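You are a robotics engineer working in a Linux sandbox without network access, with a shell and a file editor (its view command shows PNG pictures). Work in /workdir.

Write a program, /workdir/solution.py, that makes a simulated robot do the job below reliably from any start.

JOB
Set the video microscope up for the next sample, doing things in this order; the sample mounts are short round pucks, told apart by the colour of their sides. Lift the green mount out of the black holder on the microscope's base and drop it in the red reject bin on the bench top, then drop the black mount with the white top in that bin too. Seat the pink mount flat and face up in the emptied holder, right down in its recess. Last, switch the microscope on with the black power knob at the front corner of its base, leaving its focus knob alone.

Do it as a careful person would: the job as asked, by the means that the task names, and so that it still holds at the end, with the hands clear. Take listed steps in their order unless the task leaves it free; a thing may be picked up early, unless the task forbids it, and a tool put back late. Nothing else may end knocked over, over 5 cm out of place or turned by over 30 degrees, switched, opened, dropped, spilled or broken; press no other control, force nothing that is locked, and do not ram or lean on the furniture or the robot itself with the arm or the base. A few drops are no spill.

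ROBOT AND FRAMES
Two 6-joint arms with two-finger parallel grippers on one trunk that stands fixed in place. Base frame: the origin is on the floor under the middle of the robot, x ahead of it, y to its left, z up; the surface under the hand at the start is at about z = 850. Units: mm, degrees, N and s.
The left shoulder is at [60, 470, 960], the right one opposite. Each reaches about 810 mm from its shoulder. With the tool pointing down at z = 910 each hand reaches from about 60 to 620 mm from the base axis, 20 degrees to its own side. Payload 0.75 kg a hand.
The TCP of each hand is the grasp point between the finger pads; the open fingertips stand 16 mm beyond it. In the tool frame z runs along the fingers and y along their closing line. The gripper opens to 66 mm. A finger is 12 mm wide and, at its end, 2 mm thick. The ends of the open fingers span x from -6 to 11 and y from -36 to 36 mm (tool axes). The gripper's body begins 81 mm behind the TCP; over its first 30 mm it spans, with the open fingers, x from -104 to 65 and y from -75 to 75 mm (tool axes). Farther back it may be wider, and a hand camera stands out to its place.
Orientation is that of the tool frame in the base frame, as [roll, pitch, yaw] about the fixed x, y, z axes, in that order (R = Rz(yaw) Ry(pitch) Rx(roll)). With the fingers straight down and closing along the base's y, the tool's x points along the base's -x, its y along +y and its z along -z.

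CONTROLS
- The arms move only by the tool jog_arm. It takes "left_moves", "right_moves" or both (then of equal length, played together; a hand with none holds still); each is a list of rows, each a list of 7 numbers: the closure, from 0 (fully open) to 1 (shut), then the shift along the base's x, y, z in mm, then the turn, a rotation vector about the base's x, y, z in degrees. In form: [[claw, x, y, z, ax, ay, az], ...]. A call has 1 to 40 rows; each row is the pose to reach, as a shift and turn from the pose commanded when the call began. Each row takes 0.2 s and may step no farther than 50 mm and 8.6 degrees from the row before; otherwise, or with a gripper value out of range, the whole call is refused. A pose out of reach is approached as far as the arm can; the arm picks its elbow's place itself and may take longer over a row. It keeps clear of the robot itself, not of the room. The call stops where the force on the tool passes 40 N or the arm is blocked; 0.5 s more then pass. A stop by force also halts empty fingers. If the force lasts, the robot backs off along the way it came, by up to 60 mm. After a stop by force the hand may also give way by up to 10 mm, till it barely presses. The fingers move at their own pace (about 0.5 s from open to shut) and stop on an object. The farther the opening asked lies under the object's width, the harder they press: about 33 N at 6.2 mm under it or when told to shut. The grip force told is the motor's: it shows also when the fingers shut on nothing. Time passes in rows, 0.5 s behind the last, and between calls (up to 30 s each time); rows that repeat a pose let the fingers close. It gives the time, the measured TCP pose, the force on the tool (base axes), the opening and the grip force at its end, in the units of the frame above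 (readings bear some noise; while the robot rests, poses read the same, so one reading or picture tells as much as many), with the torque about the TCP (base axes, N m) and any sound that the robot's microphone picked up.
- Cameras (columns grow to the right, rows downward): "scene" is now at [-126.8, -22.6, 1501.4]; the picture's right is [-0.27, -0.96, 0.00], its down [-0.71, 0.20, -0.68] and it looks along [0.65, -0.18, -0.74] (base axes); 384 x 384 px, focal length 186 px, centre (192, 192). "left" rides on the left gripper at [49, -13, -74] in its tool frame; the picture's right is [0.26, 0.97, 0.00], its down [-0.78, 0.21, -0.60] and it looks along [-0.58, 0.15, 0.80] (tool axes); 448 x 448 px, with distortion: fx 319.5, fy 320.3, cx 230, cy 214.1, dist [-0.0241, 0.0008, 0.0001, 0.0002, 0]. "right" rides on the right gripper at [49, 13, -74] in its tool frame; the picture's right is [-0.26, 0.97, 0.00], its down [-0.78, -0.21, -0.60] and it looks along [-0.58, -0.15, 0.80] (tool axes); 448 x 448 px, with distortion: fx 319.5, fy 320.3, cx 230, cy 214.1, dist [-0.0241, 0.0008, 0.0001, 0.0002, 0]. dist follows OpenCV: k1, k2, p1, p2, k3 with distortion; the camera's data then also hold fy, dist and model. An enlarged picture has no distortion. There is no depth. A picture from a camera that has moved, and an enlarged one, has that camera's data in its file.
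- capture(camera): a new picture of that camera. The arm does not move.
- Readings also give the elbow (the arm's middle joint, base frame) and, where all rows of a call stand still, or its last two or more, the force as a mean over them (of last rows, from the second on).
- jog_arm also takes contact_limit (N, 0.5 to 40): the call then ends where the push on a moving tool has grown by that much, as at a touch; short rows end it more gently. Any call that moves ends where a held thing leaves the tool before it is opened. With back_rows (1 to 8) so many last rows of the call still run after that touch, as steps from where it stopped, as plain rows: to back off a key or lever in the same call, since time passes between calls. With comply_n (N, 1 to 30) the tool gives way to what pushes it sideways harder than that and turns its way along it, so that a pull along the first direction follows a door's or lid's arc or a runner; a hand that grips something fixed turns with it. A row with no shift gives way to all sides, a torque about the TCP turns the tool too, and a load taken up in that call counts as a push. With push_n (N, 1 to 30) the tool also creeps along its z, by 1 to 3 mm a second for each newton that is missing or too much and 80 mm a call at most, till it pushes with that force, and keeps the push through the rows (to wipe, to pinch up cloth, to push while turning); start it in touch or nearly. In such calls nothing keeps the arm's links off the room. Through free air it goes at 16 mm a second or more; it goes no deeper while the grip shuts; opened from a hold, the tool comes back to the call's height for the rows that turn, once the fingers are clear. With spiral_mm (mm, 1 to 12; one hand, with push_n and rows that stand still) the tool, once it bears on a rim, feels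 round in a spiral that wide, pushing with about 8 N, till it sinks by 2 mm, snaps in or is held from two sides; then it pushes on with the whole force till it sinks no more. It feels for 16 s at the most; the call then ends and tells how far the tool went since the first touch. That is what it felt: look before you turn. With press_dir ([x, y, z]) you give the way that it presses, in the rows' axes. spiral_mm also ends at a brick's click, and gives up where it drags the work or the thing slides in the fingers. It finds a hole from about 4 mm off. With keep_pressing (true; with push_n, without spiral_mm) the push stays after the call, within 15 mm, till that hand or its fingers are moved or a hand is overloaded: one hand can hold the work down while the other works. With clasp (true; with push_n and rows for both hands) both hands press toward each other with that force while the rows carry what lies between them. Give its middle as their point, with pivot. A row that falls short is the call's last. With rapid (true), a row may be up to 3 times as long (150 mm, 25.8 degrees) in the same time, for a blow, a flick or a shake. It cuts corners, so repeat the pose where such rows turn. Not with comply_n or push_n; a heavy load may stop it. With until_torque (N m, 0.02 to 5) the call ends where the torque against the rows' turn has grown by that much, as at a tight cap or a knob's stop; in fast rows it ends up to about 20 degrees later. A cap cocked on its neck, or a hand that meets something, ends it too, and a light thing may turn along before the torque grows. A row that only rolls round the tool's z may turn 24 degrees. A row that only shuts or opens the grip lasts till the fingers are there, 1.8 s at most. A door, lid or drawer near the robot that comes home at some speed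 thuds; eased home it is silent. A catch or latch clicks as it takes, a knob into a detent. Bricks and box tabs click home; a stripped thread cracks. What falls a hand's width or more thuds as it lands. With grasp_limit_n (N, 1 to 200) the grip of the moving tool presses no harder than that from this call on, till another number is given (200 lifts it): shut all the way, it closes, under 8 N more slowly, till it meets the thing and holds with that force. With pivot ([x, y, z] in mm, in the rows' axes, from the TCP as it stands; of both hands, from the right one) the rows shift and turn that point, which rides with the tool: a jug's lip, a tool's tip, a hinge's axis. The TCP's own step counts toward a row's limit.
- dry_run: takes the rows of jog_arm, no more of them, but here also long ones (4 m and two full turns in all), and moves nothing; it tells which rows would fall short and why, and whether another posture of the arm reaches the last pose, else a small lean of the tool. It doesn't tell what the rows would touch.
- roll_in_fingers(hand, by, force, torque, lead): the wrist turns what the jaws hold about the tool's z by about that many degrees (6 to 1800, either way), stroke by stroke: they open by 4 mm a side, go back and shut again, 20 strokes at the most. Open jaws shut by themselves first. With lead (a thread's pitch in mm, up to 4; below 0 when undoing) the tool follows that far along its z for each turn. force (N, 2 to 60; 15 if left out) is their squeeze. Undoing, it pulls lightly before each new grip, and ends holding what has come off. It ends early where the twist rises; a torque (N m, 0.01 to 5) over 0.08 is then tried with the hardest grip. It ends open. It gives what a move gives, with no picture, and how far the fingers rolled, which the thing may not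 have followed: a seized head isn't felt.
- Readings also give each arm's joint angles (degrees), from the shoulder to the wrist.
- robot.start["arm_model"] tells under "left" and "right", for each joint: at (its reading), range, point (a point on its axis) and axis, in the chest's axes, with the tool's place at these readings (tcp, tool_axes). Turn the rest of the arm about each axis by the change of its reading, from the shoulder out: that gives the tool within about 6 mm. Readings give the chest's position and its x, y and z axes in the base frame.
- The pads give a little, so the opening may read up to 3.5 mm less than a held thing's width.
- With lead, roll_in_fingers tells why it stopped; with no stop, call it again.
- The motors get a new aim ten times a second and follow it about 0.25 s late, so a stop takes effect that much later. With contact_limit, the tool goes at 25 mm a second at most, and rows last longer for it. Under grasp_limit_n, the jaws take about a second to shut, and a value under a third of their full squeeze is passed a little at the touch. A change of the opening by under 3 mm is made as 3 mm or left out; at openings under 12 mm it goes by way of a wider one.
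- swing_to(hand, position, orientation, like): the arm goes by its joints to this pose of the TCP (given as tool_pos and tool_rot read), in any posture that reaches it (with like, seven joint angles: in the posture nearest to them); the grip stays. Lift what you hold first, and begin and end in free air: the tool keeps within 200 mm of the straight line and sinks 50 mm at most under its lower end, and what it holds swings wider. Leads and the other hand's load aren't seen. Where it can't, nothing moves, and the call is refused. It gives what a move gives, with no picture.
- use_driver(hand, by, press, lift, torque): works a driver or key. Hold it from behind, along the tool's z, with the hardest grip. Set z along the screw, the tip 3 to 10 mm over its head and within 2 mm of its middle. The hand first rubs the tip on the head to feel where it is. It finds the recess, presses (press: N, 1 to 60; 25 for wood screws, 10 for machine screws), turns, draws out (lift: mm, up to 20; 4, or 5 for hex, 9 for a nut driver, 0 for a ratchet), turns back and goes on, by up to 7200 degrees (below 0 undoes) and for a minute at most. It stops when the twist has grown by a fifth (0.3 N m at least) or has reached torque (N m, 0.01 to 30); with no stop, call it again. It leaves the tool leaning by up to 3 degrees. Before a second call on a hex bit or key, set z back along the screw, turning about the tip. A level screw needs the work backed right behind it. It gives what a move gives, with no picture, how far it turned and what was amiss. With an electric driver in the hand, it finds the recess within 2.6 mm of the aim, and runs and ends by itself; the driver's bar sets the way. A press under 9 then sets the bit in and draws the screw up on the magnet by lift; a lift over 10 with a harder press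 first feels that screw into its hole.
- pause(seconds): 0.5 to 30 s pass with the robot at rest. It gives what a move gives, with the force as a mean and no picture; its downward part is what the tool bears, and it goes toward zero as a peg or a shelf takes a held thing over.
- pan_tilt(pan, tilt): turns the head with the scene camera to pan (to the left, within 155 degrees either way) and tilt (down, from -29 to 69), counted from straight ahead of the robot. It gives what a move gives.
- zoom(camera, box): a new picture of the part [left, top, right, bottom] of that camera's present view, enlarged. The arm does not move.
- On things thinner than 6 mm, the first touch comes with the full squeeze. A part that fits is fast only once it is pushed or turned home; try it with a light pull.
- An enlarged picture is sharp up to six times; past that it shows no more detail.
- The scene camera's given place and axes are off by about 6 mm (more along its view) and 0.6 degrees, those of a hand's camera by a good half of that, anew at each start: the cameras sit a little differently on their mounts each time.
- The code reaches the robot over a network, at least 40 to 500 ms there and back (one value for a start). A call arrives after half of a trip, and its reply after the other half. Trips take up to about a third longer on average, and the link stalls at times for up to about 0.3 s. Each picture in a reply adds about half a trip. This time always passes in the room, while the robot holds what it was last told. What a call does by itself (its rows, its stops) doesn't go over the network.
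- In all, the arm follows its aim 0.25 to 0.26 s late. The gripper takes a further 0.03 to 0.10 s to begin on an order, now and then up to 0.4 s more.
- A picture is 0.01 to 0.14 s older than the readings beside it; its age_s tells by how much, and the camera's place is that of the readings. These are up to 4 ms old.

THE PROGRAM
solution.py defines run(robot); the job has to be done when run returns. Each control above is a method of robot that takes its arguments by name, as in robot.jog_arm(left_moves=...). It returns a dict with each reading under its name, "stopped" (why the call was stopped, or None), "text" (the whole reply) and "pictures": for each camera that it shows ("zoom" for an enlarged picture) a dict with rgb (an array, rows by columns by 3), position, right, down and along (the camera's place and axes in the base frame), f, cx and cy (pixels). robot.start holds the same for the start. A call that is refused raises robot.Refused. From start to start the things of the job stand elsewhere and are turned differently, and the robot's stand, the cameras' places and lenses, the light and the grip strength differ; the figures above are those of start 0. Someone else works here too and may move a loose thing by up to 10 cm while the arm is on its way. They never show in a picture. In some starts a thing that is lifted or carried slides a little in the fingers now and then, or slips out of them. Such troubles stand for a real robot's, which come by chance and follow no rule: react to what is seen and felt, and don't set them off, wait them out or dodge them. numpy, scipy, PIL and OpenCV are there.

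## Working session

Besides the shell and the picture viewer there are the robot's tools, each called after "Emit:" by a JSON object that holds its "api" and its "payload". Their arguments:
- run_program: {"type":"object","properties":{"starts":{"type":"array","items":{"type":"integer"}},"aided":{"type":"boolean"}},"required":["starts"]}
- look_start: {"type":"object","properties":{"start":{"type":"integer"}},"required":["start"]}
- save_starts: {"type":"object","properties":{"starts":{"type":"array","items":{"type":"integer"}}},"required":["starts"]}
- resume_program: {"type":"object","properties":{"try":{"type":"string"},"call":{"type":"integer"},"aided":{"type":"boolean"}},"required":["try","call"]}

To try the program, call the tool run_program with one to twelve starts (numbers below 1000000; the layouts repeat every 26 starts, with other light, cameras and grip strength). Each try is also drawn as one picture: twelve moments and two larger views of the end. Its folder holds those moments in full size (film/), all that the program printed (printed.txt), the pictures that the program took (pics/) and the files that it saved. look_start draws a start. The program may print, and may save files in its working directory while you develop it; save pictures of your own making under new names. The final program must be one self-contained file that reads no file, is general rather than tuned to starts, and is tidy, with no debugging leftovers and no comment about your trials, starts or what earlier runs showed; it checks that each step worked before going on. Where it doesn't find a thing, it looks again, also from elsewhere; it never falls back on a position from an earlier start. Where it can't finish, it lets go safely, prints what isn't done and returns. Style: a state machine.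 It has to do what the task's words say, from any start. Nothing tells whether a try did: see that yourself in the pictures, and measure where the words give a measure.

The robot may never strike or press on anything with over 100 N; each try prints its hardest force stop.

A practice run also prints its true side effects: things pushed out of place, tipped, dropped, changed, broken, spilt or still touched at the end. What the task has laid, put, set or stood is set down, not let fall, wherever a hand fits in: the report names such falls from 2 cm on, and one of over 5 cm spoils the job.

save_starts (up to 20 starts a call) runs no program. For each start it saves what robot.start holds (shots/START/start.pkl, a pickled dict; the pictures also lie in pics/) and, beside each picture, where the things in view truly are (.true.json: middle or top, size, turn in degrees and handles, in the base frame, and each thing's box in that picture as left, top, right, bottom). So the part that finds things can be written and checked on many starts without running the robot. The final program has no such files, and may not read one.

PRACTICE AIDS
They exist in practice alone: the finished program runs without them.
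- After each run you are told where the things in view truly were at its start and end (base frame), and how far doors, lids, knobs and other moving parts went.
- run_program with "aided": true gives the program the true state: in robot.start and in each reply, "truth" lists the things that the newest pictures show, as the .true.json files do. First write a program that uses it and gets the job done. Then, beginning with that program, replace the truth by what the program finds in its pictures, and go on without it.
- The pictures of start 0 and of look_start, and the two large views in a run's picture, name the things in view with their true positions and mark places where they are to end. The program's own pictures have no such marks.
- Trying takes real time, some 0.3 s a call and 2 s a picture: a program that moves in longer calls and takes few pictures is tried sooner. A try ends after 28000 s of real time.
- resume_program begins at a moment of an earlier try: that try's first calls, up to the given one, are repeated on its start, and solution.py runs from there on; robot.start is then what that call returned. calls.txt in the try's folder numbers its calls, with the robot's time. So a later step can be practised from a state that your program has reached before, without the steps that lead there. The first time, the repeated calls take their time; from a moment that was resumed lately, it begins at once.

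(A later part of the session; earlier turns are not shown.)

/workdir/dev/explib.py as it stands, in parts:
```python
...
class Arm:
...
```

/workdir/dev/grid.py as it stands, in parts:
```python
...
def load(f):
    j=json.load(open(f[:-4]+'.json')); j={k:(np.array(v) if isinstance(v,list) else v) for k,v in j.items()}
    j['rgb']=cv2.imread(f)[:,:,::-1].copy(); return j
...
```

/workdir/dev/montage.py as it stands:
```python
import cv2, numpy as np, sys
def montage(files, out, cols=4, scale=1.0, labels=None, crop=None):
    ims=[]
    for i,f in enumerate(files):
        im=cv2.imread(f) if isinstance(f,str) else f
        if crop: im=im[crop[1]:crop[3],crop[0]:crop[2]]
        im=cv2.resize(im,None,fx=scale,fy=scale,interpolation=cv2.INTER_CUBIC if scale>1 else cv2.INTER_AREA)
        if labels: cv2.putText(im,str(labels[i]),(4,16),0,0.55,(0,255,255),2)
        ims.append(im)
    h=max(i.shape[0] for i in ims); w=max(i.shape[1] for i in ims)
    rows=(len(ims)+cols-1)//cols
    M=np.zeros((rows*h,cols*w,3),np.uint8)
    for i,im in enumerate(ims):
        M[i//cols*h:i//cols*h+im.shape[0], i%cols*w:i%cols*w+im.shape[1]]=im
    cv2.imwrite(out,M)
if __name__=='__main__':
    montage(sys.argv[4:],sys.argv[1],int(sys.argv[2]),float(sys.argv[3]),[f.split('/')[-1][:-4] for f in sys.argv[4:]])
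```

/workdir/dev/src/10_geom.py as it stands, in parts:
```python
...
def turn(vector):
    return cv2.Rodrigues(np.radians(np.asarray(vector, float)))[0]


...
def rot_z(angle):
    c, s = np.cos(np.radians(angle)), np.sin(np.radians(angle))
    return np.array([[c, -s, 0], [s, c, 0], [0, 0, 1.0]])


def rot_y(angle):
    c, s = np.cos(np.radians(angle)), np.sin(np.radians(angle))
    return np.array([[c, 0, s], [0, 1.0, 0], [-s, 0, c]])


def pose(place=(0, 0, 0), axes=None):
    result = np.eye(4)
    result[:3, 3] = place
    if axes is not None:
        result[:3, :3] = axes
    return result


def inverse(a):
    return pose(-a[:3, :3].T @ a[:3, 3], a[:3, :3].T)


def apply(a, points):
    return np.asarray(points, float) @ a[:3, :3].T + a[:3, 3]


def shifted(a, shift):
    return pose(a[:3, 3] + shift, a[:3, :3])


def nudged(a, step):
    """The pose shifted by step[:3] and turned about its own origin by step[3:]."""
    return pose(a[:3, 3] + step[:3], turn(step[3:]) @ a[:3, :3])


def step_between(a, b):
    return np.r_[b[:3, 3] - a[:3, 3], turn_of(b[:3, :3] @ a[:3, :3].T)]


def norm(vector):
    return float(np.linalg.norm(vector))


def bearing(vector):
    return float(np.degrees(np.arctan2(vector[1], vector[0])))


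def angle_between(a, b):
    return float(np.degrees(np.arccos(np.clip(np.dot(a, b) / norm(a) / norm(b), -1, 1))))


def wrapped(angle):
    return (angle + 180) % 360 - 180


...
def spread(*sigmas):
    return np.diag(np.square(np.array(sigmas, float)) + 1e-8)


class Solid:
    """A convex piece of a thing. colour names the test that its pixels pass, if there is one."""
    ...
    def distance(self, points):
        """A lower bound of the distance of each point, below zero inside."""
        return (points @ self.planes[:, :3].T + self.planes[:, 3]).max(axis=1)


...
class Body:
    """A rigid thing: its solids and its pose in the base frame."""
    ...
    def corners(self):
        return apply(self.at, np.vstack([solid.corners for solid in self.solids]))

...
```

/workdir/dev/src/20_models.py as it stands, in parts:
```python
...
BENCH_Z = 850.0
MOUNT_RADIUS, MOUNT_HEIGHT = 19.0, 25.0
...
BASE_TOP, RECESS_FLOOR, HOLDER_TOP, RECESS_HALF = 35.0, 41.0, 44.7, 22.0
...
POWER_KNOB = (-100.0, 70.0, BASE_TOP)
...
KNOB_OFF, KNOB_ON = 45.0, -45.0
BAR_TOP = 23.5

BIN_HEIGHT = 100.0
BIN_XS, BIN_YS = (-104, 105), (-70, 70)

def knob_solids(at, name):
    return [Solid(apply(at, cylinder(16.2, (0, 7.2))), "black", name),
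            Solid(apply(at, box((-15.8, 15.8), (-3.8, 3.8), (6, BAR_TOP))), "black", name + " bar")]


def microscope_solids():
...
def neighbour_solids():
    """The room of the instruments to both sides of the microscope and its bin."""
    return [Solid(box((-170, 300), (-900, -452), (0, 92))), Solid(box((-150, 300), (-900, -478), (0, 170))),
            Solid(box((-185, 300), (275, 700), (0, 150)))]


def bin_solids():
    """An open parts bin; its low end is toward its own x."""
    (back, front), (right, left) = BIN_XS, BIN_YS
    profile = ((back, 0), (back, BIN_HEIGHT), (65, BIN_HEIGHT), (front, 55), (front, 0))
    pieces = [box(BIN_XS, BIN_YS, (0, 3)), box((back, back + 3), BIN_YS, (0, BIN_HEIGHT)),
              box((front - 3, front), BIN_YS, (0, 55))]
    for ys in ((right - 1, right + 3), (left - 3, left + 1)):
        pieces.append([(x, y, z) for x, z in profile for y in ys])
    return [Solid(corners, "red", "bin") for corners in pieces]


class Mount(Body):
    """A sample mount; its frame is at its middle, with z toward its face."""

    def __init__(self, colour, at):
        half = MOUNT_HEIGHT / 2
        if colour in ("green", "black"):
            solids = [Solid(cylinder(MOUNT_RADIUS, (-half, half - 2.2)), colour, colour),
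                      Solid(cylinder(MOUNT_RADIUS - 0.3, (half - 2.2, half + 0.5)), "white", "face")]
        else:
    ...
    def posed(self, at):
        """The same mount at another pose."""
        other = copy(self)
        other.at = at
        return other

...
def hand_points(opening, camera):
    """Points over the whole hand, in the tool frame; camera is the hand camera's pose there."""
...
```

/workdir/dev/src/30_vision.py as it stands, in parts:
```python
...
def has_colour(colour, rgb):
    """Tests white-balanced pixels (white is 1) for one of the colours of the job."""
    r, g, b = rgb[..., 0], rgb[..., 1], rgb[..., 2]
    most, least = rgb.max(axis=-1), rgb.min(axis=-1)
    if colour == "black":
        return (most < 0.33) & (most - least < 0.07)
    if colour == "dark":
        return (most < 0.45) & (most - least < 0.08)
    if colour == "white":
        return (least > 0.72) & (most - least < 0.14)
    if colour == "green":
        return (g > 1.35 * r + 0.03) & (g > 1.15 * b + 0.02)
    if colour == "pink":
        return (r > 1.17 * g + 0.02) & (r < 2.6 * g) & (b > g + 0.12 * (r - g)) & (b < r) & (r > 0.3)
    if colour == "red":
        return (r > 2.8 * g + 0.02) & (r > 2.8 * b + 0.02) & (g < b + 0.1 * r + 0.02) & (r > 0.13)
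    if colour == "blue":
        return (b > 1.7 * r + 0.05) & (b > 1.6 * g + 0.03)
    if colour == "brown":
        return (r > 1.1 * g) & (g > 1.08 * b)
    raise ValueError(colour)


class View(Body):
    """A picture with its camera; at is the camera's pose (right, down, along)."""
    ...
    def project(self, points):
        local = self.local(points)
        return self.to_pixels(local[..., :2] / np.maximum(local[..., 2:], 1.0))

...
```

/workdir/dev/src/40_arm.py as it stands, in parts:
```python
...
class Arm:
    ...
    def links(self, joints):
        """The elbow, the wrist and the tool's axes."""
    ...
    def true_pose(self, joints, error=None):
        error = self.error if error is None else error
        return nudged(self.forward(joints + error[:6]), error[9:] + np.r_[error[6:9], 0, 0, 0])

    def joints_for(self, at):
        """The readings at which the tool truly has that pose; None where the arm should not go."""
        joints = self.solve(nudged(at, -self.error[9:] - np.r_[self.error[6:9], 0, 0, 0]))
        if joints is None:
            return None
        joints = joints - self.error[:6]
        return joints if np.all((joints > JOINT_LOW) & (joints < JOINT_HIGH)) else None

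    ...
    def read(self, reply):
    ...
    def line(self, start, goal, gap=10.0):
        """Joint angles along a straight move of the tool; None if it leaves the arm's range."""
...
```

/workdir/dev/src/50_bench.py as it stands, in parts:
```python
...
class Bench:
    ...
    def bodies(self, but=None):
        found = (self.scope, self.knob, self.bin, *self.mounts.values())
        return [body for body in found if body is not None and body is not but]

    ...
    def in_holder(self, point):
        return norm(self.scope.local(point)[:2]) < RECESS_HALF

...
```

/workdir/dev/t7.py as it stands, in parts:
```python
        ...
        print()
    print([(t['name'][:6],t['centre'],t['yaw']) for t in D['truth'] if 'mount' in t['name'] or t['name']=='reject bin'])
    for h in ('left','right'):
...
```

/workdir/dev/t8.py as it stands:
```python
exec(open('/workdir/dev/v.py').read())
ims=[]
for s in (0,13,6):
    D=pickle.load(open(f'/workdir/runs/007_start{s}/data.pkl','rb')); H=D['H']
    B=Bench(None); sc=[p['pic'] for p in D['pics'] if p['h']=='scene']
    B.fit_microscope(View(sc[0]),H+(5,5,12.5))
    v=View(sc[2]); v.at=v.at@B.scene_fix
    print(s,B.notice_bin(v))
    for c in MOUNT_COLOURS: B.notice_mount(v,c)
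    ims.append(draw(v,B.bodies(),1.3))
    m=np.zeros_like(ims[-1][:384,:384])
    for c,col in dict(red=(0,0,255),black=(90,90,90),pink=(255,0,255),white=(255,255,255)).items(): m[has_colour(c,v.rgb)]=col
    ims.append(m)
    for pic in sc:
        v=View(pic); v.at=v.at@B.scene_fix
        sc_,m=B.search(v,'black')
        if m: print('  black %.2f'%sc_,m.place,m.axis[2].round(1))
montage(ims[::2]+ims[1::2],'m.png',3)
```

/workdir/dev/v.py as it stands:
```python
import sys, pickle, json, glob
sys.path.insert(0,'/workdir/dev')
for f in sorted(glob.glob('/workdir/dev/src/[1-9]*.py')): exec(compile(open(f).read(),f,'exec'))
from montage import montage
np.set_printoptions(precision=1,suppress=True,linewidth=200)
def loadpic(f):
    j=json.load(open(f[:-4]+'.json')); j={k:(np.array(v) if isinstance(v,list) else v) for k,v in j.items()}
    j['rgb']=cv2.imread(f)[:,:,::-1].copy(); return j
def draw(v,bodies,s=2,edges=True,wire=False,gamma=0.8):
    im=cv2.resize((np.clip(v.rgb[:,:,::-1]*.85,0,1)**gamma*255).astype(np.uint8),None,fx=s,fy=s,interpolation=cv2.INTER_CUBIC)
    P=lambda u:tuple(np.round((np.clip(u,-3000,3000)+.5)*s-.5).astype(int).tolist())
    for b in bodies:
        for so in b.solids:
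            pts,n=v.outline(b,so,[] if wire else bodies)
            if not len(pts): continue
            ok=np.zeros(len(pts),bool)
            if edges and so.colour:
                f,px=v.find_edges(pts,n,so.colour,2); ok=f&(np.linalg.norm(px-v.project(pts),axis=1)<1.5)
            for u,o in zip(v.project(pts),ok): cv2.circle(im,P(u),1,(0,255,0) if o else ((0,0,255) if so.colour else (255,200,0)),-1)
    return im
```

View /workdir/dev/m.png

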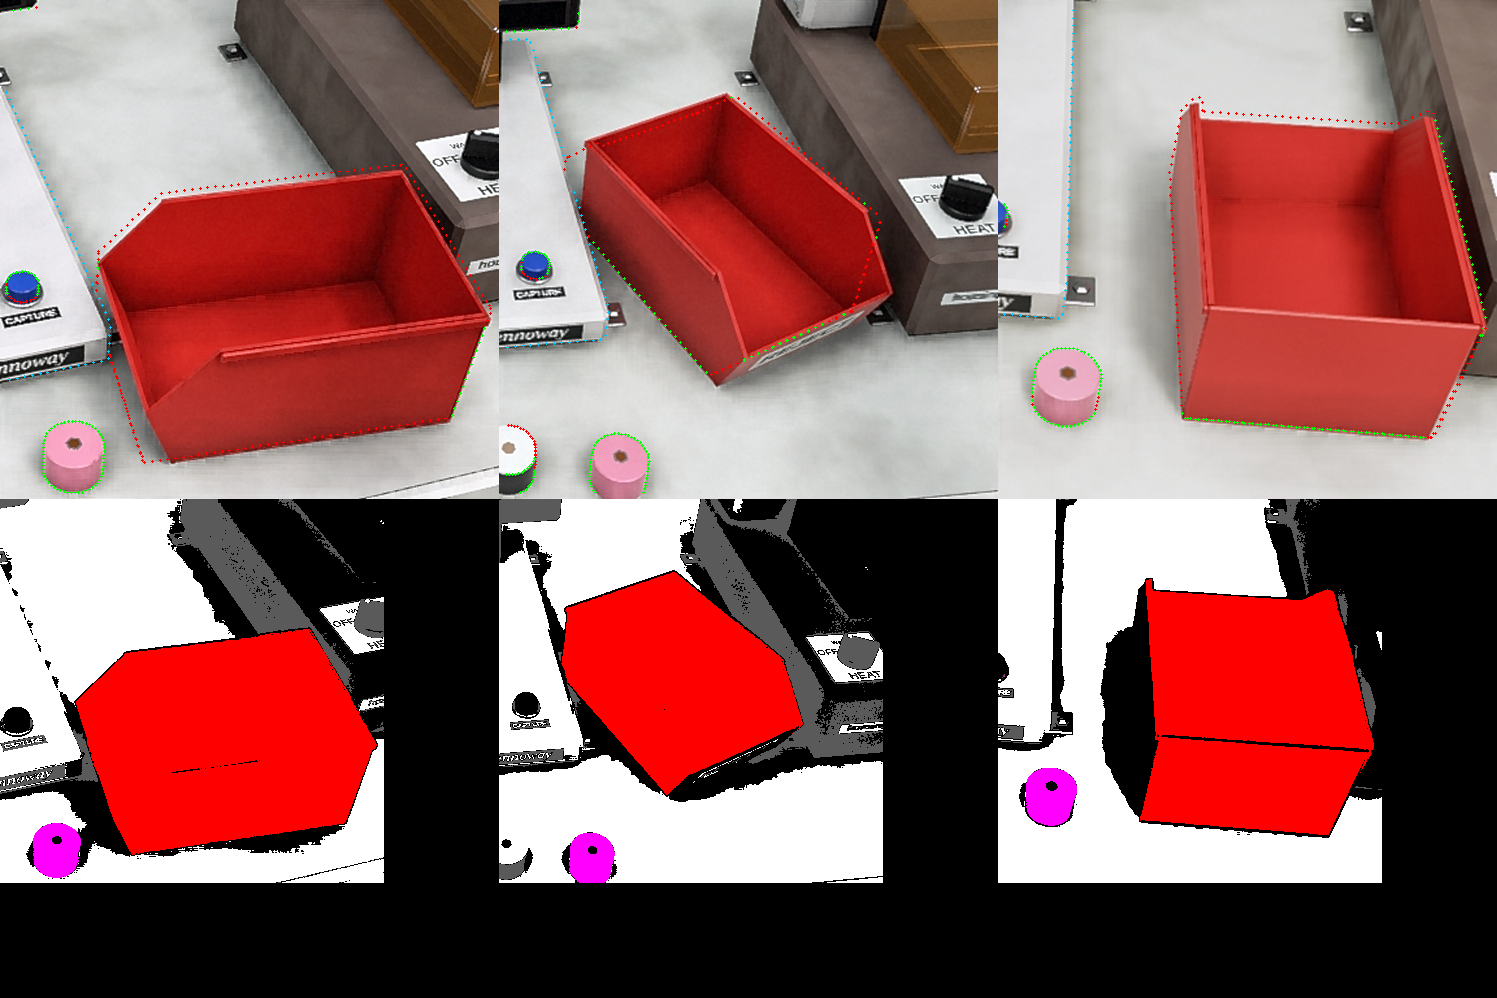

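```bash
cd /workdir/dev; cat > t9.py <<'E'
exec(open('/workdir/dev/v.py').read())
from scipy.optimize import least_squares
obs={0:[('bf',1,172,462),('bb',1,450,422),('tb',1,489,319),('ts',1,221,355),('ft',1,148,407),('tb',-1,403,172),('ts',-1,163,200),('ft',-1,100,263)],
13:[('bf',-1,719-499,386),('bb',-1,584-499,218),('tb',-1,586-499,143),('ts',-1,717-499,274),('ft',-1,743-499,357),('tb',1,726-499,95),('ts',1,866-499,210),('ft',1,891-499,292)],
6:[('bb',1,1183-998,418),('bb',-1,1429-998,437),('tb',1,1202-998,308),('tb',-1,1483-998,327),('ts',1,1192-998,104),('ts',-1,1434-998,118)]}
V={};P={}
for s in obs:
    D=pickle.load(open(f'/workdir/runs/007_start{s}/data.pkl','rb')); H=D['H']
    sc=[p['pic'] for p in D['pics'] if p['h']=='scene']; v=View(sc[0]); g=v.at
    scope=Body(microscope_solids(),pose((*H[:2],850)))
    v.fit([scope],[Mount('green',pose(H+(0,0,12.5)))],{v:spread(6,6,8,.6,.6,.6)},(16,12,8,5,3,2))
    w=View(sc[2]); w.at=w.at@inverse(g)@v.at; V[s]=w
    b=[t for t in D['truth'] if t['name']=='reject bin'][0]; P[s]=pose((*b['centre'][:2],850),rot_z(b['yaw']-90))
    if s==6: print(w.rgb[200,146],w.rgb[150,142],w.rgb[250,148],w.rgb[237,250], w.rgb[270,250])
    if s==0: print(w.rgb[100,270],w.rgb[50,380],w.rgb[350,55])
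names=['bf','bb','tb','ts','ft']
def res(p):
    r=[]
    for i,s in enumerate(obs):
        A=nudged(P[s],np.r_[p[15+2*i:17+2*i],0,0,0,0]); r+=list(p[15+2*i:17+2*i]/3)
        for n,side,u,v in obs[s]:
            c=p[3*names.index(n):][:3]*(1,side,1)
            r+=list(V[s].project(apply(A,c))-((np.array([u,v])+.5)/1.3-.5))
    return r
o=least_squares(res,np.r_[95,70,0,-104,70,0,-104,70,100,65,70,100,105,70,55,np.zeros(6)])
print(dict(zip(names,o.x[:15].reshape(5,3).round(1).tolist())),o.x[15:],np.std(o.fun))
E
python3 t9.py
```

```text
[0.2 0.2 0.2] [0.4 0.2 0.1] [1.1 0.7 0.9]
[0.7 0.4 0.4] [0.7 0.4 0.4] [0.7 0.4 0.4] [0.9 0.2 0.2] [0.9 0.2 0.2]
{'bf': [82.8, 64.7, -4.5], 'bb': [-104.5, 68.7, 3.6], 'tb': [-103.2, 71.5, 97.6], 'ts': [62.3, 71.1, 98.8], 'ft': [103.2, 67.4, 53.6]} [ 0.4  0.5  0.3  0.3 -0.1  1.4] 1.34973749924078
```

```bash
cd /workdir/dev; python3 - <<'E'
p='src/20_models.py'; s=open(p).read()
a=s.index('def bin_solids():'); b=s.index('class Mount(')
s=s[:a]+'''def bin_solids():
    """An open parts bin; its low end leans out toward its own x."""
    (back, front), (right, left), foot, lip = BIN_XS, BIN_YS, 87, 54
    profile = ((back, 0), (back, BIN_HEIGHT), (62, BIN_HEIGHT), (front, lip), (foot, 0))
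    pieces = [box((back, foot), BIN_YS, (0, 3)), box((back, back + 3), BIN_YS, (0, BIN_HEIGHT))]
    pieces += [[(x, y, z) for x, z in profile for y in ys] for ys in ((right, right + 3), (left - 3, left))]
    labelled_end = box((foot - 3, foot), BIN_YS, (0,)) + box((front - 3, front), BIN_YS, (lip,))
    return [Solid(corners, "red", "bin") for corners in pieces + [labelled_end]]


'''+s[b:]
s=s.replace('''BIN_HEIGHT = 100.0
BIN_XS, BIN_YS = (-104, 105), (-70, 70)''','''BIN_HEIGHT = 99.0
BIN_XS, BIN_YS = (-104, 103), (-69.5, 69.5)''')
open(p,'w').write(s)
p='src/30_vision.py'; s=open(p).read()
s=s.replace('''(r > 2.8 * g + 0.02) & (r > 2.8 * b + 0.02) & (g < b + 0.1 * r + 0.02) & (r > 0.13)''','''(r > 1.5 * g + 0.04) & (np.abs(g - b) < 0.12 * (r - g) + 0.015) & (r > 0.13)''')
s=s.replace('(b > g + 0.12 * (r - g))','(b > g + 0.2 * (r - g))')
s=s.replace('''    if colour == "dark":
        return (most < 0.45) & (most - least < 0.08)
''','').replace('''    if colour == "brown":
        return (r > 1.1 * g) & (g > 1.08 * b)
''','')
open(p,'w').write(s)
E
python3 t8.py | grep -v black; sed -i "/print('     bin'/d" src/50_bench.py
cat > src/60_plan.py <<'E'
# ------------------------------------------------------------------------------------------
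# Planning: tool poses that the arms reach well, and ways to them that touch nothing
# ------------------------------------------------------------------------------------------

GRIP_POINT = np.array([2.5, 0.0, 6.0])      # where a mount's axis lies between the pads (tool frame)
WIDE, HOLDING = 58.0, 37.0                  # openings of the fingers
HOVER, LIFT = 90.0, 14.0                    # how far from a grip the hand waits, and first lifts
SLANT = 60                                  # the tool's tilt with which the hand fits under the lens
MOST_STRETCH = 582.0
LEAST_GAP, TRAVEL_GAP = 5.0, 24.0
KNOB_OVERTURN = 6.0
EASY_SOLIDS = ("base", "holder")            # like the bench top, these may be passed more closely


def tool_axes(azimuth, tilt):
    """The tool leaning by tilt from straight down, its fingers pointing toward azimuth."""
    return rot_z(azimuth) @ rot_y(180 - tilt)


def backed(at, distance):
    return shifted(at, -distance * at[:3, 2])


def lifted(at, height):
    return shifted(at, height * UP)


def grip_pose(mount, azimuth, tilt):
    if mount.lying:
        point = mount.place + 4 * mount.axis
    else:
        point = mount.place + (2.5 + 4 * abs(tilt) / SLANT) * UP
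    axes = tool_axes(azimuth, tilt)
    return pose(point - axes @ GRIP_POINT, axes)


def put_pose(held, foot, azimuth, face):
    """The tool pose that brings the held mount to rest at foot, its face turned to face."""
    axis = held.axis
    closing = np.array([0.0, 1.0, 0.0]) - axis[1] * axis
    closing /= norm(closing)
    across = rot_z(azimuth)[:, 1]
    axes = np.column_stack([face, across, np.cross(face, across)]) @ np.array([axis, closing, np.cross(axis, closing)])
    depth = MOUNT_HEIGHT / 2 if abs(face[2]) > 0.5 else MOUNT_RADIUS
    return pose(foot + depth * UP - axes @ held.place, axes)


class Option:
    """One way to do something with an arm: what it costs, the tool's pose, and how that was made."""

    def __init__(self, arm, at, cost=0.0, **details):
        self.arm, self.at, self.cost = arm, at, cost
        self.__dict__.update(details)


def cheapest(options):
    return min(filter(None, options), key=lambda option: option.cost, default=None)


class Planner:
    def __init__(self, bench, arms):
        self.bench, self.arms = bench, arms
        self.hand_shapes = {}

    # Room and reach

    def gap(self, arm, joints, opening, held=None, but=None):
        """How near the arm comes to anything, up to 40 mm."""
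        key = arm.side, round(opening / 4)
        if key not in self.hand_shapes:
            self.hand_shapes[key] = hand_points(4 * key[1], arm.camera)
        at = arm.true_pose(joints)
        elbow, wrist, _ = arm.links(joints + arm.error[:6])
        forearm = np.linspace(elbow, wrist, 9)[:, None] + 32 * np.vstack([np.eye(3), -np.eye(3)])
        points = [apply(at, self.hand_shapes[key]), forearm.reshape(-1, 3)]
        if held:
            points.append(apply(at, held.corners[::3]))
        points = np.vstack(points)
        least = min(40.0, points[:, 2].min() - BENCH_Z + 4)
        for body in filter(None, self.bench.bodies(but) + [self.bench.neighbours]):
            local = body.local(points)
            low, high = local.min(axis=0), local.max(axis=0)
            for solid in body.solids:
                if max((solid.low - high).max(), (low - solid.high).max()) < least:
                    near = local[np.all((local > solid.low - 40) & (local < solid.high + 40), axis=1)]
                    if len(near):
                        least = min(least, solid.distance(near).min() + 4 * (solid.name in EASY_SOLIDS))
        return least

    def strain(self, arm, at):
        """How awkward a pose is for the arm; None if it is too much so."""
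        joints = arm.joints_for(at)
        stretch = np.inf if joints is None else arm.stretch(arm.forward(joints))
        if stretch > MOST_STRETCH or joints[4] < 20:
            return None
        return (max(stretch - 520, 0) ** 2 / 900 + max(260 - stretch, 0) / 20 + max(42 - joints[4], 0) ** 2 / 80
                + max(joints[4] - 105, 0) / 5 + (joints[3] / 70) ** 2 + (joints[5] / 90) ** 2)

    def best(self, options, checks, but=None, least=LEAST_GAP):
        """The option with the least cost, counting strain and nearness at all its checks, each a
        (pose, opening, held mount or None); None if there is no fit one."""
        ranked = []
        for option in options:
            strain = self.strain(option.arm, option.at)
            if strain is not None:
                ranked.append((option.cost + strain, option))
        chosen, chosen_cost = None, np.inf
        for bound, option in sorted(ranked, key=lambda pair: pair[0]):
            if bound >= chosen_cost:
                break
            worst_strain, gap = 0.0, np.inf
            for at, opening, held in checks(option):
                strain = self.strain(option.arm, at)
                if strain is not None:
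                    gap = min(gap, self.gap(option.arm, option.arm.joints_for(at), opening, held, but))
                if strain is None or gap < least:
                    break
                worst_strain = max(worst_strain, strain)
            else:
                cost = option.cost + worst_strain + max(16 - gap, 0) ** 2 / 16
                if cost < chosen_cost:
                    chosen, chosen_cost, option.gap = option, cost, gap
        if chosen:
            chosen.cost = chosen_cost
        return chosen

    @staticmethod
    def approach(option):
        """The checks for taking or leaving a mount."""
        raised = lifted(option.at, LIFT)
        return ([(backed(option.at, distance), option.opening, None) for distance in (0, 25, 55, HOVER)]
                + [(backed(raised, distance), HOLDING, None) for distance in (0, 45, HOVER)])

    # Choices

    def grip(self, arm, mount, tilts=(0, 15, 30, 45, SLANT), azimuths=None):
        radial = bearing(mount.place - arm.shoulder)
        if azimuths is None and mount.lying:
            azimuths = bearing(mount.axis) + np.array([0, 180])
        elif azimuths is None:
            azimuths = radial + np.r_[np.arange(-48, 49, 8), np.arange(60, 121, 15), -np.arange(60, 121, 15)]
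        options = [Option(arm, grip_pose(mount, azimuth, tilt), abs(tilt - 15) / 40 + (WIDE - opening) / 5,
                          azimuth=azimuth, tilt=tilt, opening=opening)
                   for azimuth, tilt, opening in product(azimuths, tilts, (WIDE, 48))]
        return self.best(options, self.approach, self.bench.mounts.get(mount.colour))

    def put(self, arm, held, foot, face_up=True, azimuths=None):
        """How to set the held mount down: face up, or else as it best can on its side."""
        if azimuths is None:
            azimuths = bearing(foot - arm.shoulder) + np.r_[np.arange(-48, 49, 6), -90, -70, 70, 90]
        options = []
        for azimuth in azimuths:
            forward = rot_z(azimuth)[:, 0]
            faces = {True: [UP], False: [-UP], None: [forward, -forward]}[face_up]
            options += [Option(arm, put_pose(held, foot, azimuth, face), (WIDE - opening) / 5,
                               azimuth=azimuth, face=face, foot=foot, opening=opening)
                        for face in faces for opening in (WIDE, 48)]
        return self.best(options, self.approach, self.bench.mounts.get(held.colour))

    def drop(self, arm, held):
        """Where to let go in or over the bin."""
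        options = []
        radial = bearing(self.bench.bin.place - arm.shoulder)
        axes = [(tool_axes(radial + azimuth, tilt), tilt) for azimuth, tilt in
                [*product(range(-90, 91, 30), (0,)), *product((-40, -20, 0, 20, 40), (20, 40, 55, 70))]]
        for x, y, height in product((-60, -35, -10, 15, 40), (-26, 0, 26), (62, 90, 115, 140)):
            place = apply(self.bench.bin.at, (x, y, height))
            cost = height / 30 + ((x + 10) / 50) ** 2 + (y / 24) ** 2
            options += [Option(arm, pose(place - turned @ held.place, turned), cost, height=height)
                        for turned, tilt in axes
                        if arm.stretch(pose(place - turned @ held.place, turned)) < MOST_STRETCH + 20]

        def checks(option):
            heights = np.linspace(0, BIN_HEIGHT + 55 - option.height, 3)
            return [(lifted(option.at, height), 50, held) for height in heights]

        return self.best(options, checks, self.bench.mounts.get(held.colour), least=11)

    def knob_turn(self, arm):
        """The tool's poses from gripping the power knob's bar to past its on mark."""
        knob, scope = self.bench.knob, self.bench.scope
        start, end = wrapped(knob.yaw - scope.yaw), KNOB_ON - KNOB_OVERTURN
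        angles = np.linspace(start, end, 13)
        point, radial = knob.place + (BAR_TOP - 6) * UP, bearing(knob.place - arm.shoulder)
        options = []
        for lean, toward, along, flip in product((0, 10, 18, 26, 34), (-24, -12, 0, 12, 24), (1.0, 0.5, 0.0), (0, 180)):
            poses, sideways = [], 0.0
            for angle in angles:
                direction = radial + toward + along * (angle - (KNOB_OFF + KNOB_ON) / 2)
                leaning = turn(-lean * rot_z(direction)[:, 1])
                fingers = leaning @ -UP
                closing = rot_z(scope.yaw + angle + flip)[:, 1]
                closing = closing - UP * (closing @ fingers) / fingers[2]
                closing /= norm(closing)
                axes = np.column_stack([np.cross(closing, fingers), closing, fingers])
                poses.append(pose(point - axes @ (3.0, 0, 10.0), axes))
                sideways = max(sideways, abs(closing[2]))
            options.append(Option(arm, poses[0], lean / 30 + 10 * sideways + (1 - along), poses=poses))

        def checks(option):
            return ([(at, 30, None) for at in option.poses[::3]]
                    + [(lifted(option.poses[end], height), 30, None) for end in (0, -1) for height in (25, 50)])

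        return self.best(options, checks, knob)

    # Routes: which arm takes a mount how, and whether it has to be set down on the way

    def direct(self, arm, mount, goal):
        """The grip from which the arm can bring the mount to its goal, or None."""
        if goal == "holder":
            grip = self.grip(arm, mount, (SLANT,)) if mount.axis[2] > 0.9 else None
        else:
            grip = self.grip(arm, mount, self.tilts_for(mount))
        if not grip:
            return None
        held = mount.posed(inverse(grip.at) @ mount.at)
        onward = self.seat(arm, held) if goal == "holder" else self.drop(arm, held)
        if not onward:
            return None
        grip.cost += onward.cost
        grip.goal = goal
        return grip

    def seat(self, arm, held, azimuths=None):
        return self.put(arm, held, self.bench.spot(0, 0, RECESS_FLOOR), azimuths=azimuths)

    def tilts_for(self, mount):
        if self.bench.in_holder(mount.place):
            return (SLANT - 5, SLANT, SLANT + 5)
        return (-15, 0, 15, 30, 45, SLANT) if mount.lying else (0, 15, 30, 45, SLANT)

    def relay(self, mount, goal, spots):
        """The best grip from which the mount can be set down at one of the spots, so that some arm
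        can take it on from there. A mount for the holder is turned toward face up on the way."""
        if goal != "holder" or mount.axis[2] > 0.9:
            face_up, tilts = None if mount.lying else bool(mount.axis[2] > 0), self.tilts_for(mount)
        else:
            face_up, tilts = True if mount.lying else None, (-40, -30, 50, SLANT)
        rest = {True: np.eye(3), False: rot_y(180), None: rot_y(90)}[face_up]
        grips = [grip for arm in self.arms for tilt in tilts if (grip := self.grip(arm, mount, (tilt,)))]
        routes = []
        for spot in spots:
            ways = []
            for grip in grips:
                put = self.put(grip.arm, mount.posed(inverse(grip.at) @ mount.at), spot, face_up)
                if put:
                    ways.append(Option(grip.arm, grip.at, grip.cost + put.cost, goal="bench", spot=spot, face_up=face_up,
                                       azimuth=grip.azimuth, tilt=grip.tilt, opening=grip.opening))
            way = cheapest(ways)
            if way and goal == "holder" and not face_up:
                routes.append(way)
            elif way:
                there = mount.posed(pose(spot, rest))
                there.at = lifted(there.at, there.depth)
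                onward = cheapest(self.direct(arm, there, goal) for arm in self.arms)
                if onward:
                    way.cost += onward.cost
                    routes.append(way)
            if len(routes) >= 4:
                break
        return cheapest(routes)

    # Ways

    def way(self, arm, goal, but=None):
        """Legs of joint angles from where the arm is to the goal, as low as is safe; None if none."""
        start, end = arm.at, arm.joints_for(goal)
        if end is None:
            return None
        gap = lambda joints: self.gap(arm, joints, arm.opening, arm.held, but)
        ends = [(start[:3, 3], gap(arm.joints)), (goal[:3, 3], gap(end))]

        def leg(a, b, straight):
            if straight:
                path = arm.line(a, b)
            else:
                first, last = arm.joints if a is start else arm.joints_for(a), arm.joints_for(b)
                if first is None or last is None:
                    return None
                path = list(np.linspace(first, last, int(np.abs(last - first).max() / 1.5) + 2)[1:])
            for joints in path or []:
                place = arm.true_pose(joints)[:3, 3]
                needed = min(TRAVEL_GAP, *(there - 1.5 + 0.2 * norm(place - point) for point, there in ends))
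                if gap(joints) < needed or (straight and joints[4] < 18):
                    return None
            return path

        def legs(*poses):
            found = []
            for a, b in zip(poses, poses[1:]):
                if norm(step_between(a, b)) > 0.5:
                    found.append(leg(a, b, True) or leg(a, b, False))
                    if found[-1] is None:
                        return None
            return found

        def raised(at, z, drawn):
            inward = -drawn * rot_z(bearing(at[:3, 3] - arm.shoulder))[:, 0]
            return shifted(at, inward + UP * max(z - at[2, 3], 0))

        if (found := legs(start, goal)) is not None:
            return found
        lowest = min(start[2, 3], goal[2, 3])
        for rise, drawn in product((25, 50, 80, 120, 170, 230), (0, 50, 110)):
            if found := legs(start, raised(start, lowest + rise, drawn), raised(goal, lowest + rise, drawn), goal):
                return found
        return None

E
cat > t10.py <<'E'
# offline planner test on true layouts
exec(open('/workdir/dev/v.py').read())
import time
def truth(s):
    T={}
    for f in glob.glob(f'/workdir/shots/{s}/pics/*.true.json'):
        for t in json.load(open(f))['things']: T[(t['name'],tuple(t.get('centre',t.get('top'))))]=t
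    return list(T.values())
def setup(s):
    T=truth(s); H=np.array([t['top'] for t in T if t['name']=='video microscope stage'][0])
    class R: start=pickle.load(open(f'/workdir/shots/{s}/start.pkl','rb'))
    B=Bench(None); B.scope=Body(microscope_solids(),pose((*H[:2],850))); B.neighbours=Body(neighbour_solids(),B.scope.at)
    B.knob=Body(knob_solids(np.eye(4),'power'),B.scope.at@pose(POWER_KNOB,rot_z(45)))
    B.mounts['green']=Mount('green',pose(H+(0,0,12.5))); B.mounts['blue']=Mount('blue',pose(H+(-210,170,-28.5)))
    for t in T:
        if t['name']=='micrograph bench reject bin':
            at=pose((*t['top'][:2],850),rot_z(t['yaw']-90))@pose((10,0,0)); B.bin=Body(bin_solids(),at)
        if 'mount' in t['name'] and t['centre'][2]<880 and norm(np.array(t['centre'])-B.mounts['blue'].place)>5:
            c='black' if t['name'][0]=='r' else 'pink'; B.mounts[c]=Mount(c,pose((*t['centre'][:2],862.5)))
    arms=[Arm(R,h) for h in ('left','right')]
    return B,arms,Planner(B,arms),H
def d(o): return 'None' if not o else '%s c%.1f az%.0f t%d o%d'%(o.arm.side[0],o.cost,o.azimuth,o.tilt,o.opening)
if __name__=='__main__':
  for s in [int(a) for a in sys.argv[1:]] or range(26):
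    B,arms,P,H=setup(s)
    if not B.bin or len(B.mounts)<4: print(s,'incomplete',B.bin,list(B.mounts)); continue
    print(s,H[:2],end=' ')
    for c,goal in (('green','bin'),('black','bin'),('pink','holder')):
        t=time.time(); o=cheapest(P.direct(a,B.mounts[c],goal) for a in arms)
        print('|',c,d(o),end=' ')
        if not o or o.cost>18:
            spots=[B.spot(x,y) for y in (-100,-40,-160,20,-220,80) for x in (-200,-250)]
            spots=[p for p in spots if all(norm((m.place-p)[:2])>70 for m in B.mounts.values() if m.colour!=c)]
            o=P.relay(B.mounts[c],goal,spots); print('relay',d(o),o and (o.spot-H)[:2],end=' ')
        print('%.1fs'%(time.time()-t),end=' '); B.mounts.pop(c)
    t=time.time(); o=cheapest(P.knob_turn(a) for a in arms)
    print('| knob',o and '%s c%.1f gap%.0f tilt%.0f'%(o.arm.side[0],o.cost,o.gap,angle_between(o.at[:3,2],-UP)),'%.1fs'%(time.time()-t))
E
python3 t10.py
```

```text
     bin [ 403.7 -338.2  850. ] 85 0.95 1.00 0.86
     bin [ 403.7 -338.3  850. ] 85 0.95 1.00 0.86
     bin [ 403.4 -353.2  850. ] -95 0.88 1.00 0.59
     bin [ 403.3 -353.2  850. ] -95 0.88 1.00 0.59
     bin [ 403.6 -338.7  850. ] 86 0.94 1.00 0.56
0 True
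     bin [ 497.8 -296.6  850. ] -158 0.94 1.00 0.62
     bin [ 497.8 -296.6  850. ] -158 0.94 1.00 0.62
     bin [ 523.5 -285.7  850. ] 22 0.90 0.99 0.51
     bin [ 523.2 -285.6  850. ] 22 0.90 0.99 0.54
     bin [ 502.7 -304.5  850. ] -142 0.85 0.99 0.14
13 True
     bin [ 473.4 -183.4  850. ] -1 0.97 1.00 0.80
     bin [ 453.7 -182.4  850. ] 179 0.86 1.00 0.57
     bin [ 473.2 -183.3  850. ] -1 0.97 1.00 0.77
     bin [ 473.2 -183.3  850. ] -1 0.97 1.00 0.77
     bin [ 448.7 -207.3  850. ] -81 0.82 0.93 0.10
6 True
0 [590. -20.] | green r c9.0 az8 t60 o58 0.5s | black r c5.2 az59 t15 o58 1.1s | pink r c10.7 az-47 t60 o58 0.2s | knob l c10.5 gap10 tilt18 0.6s
1 [590. -20.] | green r c9.2 az8 t60 o58 0.5s | black r c5.6 az45 t15 o58 0.8s | pink r c11.2 az-57 t60 o58 0.1s | knob l c10.5 gap10 tilt18 0.6s
2 incomplete None ['green', 'blue', 'black', 'pink']
3 incomplete None ['green', 'blue', 'black', 'pink']
4 [590. -20.] | green r c9.4 az8 t60 o58 0.5s | black r c5.6 az56 t15 o58 0.9s | pink r c10.7 az-42 t60 o58 0.2s | knob l c10.5 gap10 tilt18 0.5s
5 [690. 180.] | green None relay l c21.2 az7 t60 o58 [-250.  -40.] 4.8s | black r c7.4 az20 t45 o58 0.6s | pink l c10.5 az-8 t60 o58 0.1s | knob l c5.3 gap12 tilt26 0.4s
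6 [590. 180.] | green l c17.2 az-77 t60 o58 0.3s | black r c6.1 az26 t45 o58 0.8s | pink l c10.4 az-10 t60 o58 0.2s | knob l c2.0 gap14 tilt18 0.3s
7 [640. -20.] | green r c13.3 az62 t60 o58 0.3s | black r c7.2 az44 t15 o58 0.8s | pink r c13.2 az-57 t60 o58 0.1s | knob l c14.4 gap8 tilt26 0.3s
8 [640. 130.] | green None relay l c15.0 az-62 t60 o58 [-250. -100.] 3.9s | black r c5.9 az50 t15 o58 0.8s | pink l c10.1 az-29 t60 o58 0.1s | knob l c4.4 gap13 tilt26 0.4s
9 [590. -20.] | green r c9.5 az8 t60 o58 0.5s | black r c5.5 az52 t15 o58 0.9s | pink r c10.6 az-48 t60 o58 0.2s | knob l c10.5 gap10 tilt18 0.5s
10 incomplete None ['green', 'blue', 'black', 'pink']
11 incomplete None ['green', 'blue', 'black', 'pink']
12 [690. 180.] | green None relay l c17.4 az7 t60 o58 [-250. -160.] 3.2s | black r c11.7 az85 t60 o58 0.7s | pink l c10.2 az-10 t60 o58 0.1s | knob l c5.3 gap12 tilt26 0.4s
13 incomplete None ['green', 'blue', 'black', 'pink']
14 [640. 130.] | green None relay l c15.7 az-62 t60 o58 [-250.  -40.] 3.9s | black r c6.0 az30 t30 o58 0.8s | pink l c14.1 az-31 t60 o48 0.2s | knob l c4.4 gap13 tilt26 0.4s
15 [640. -20.] | green r c12.0 az62 t60 o58 0.3s | black r c5.7 az54 t15 o58 0.9s | pink r c13.4 az-47 t60 o58 0.1s | knob l c14.4 gap8 tilt26 0.3s
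16 [590.  30.] | green r c11.4 az19 t60 o58 0.4s | black r c5.7 az28 t30 o58 0.5s | pink r c13.1 az-48 t60 o58 0.2s | knob l c7.2 gap13 tilt18 0.6s
17 incomplete None ['green', 'blue', 'black', 'pink']
18 [590. -20.] | green r c9.1 az8 t60 o58 0.4s | black r c5.5 az32 t15 o58 0.7s | pink r c11.1 az-65 t60 o58 0.1s | knob l c10.5 gap10 tilt18 0.6s
19 incomplete None ['green', 'blue', 'black', 'pink']
20 [640. 130.] | green None relay l c16.9 az-62 t60 o58 [-250. -100.] 4.6s | black r c8.0 az85 t45 o58 0.9s | pink l c10.1 az-10 t60 o58 0.2s | knob l c4.4 gap13 tilt26 0.4s
21 [640. 130.] | green None relay l c15.0 az-62 t60 o58 [-250. -100.] 4.6s | black r c7.6 az25 t60 o58 0.8s | pink l c9.6 az-23 t60 o58 0.1s | knob l c4.4 gap13 tilt26 0.4s
22 incomplete None ['green', 'blue', 'black', 'pink']
23 [590. 280.] | green l c15.3 az40 t60 o58 0.3s | black r c8.1 az30 t45 o58 0.8s | pink l c10.2 az1 t60 o58 0.2s | knob l c1.9 gap14 tilt18 0.3s
24 incomplete None ['green', 'blue', 'black', 'pink']
25 incomplete None ['green', 'blue', 'black', 'pink']
```

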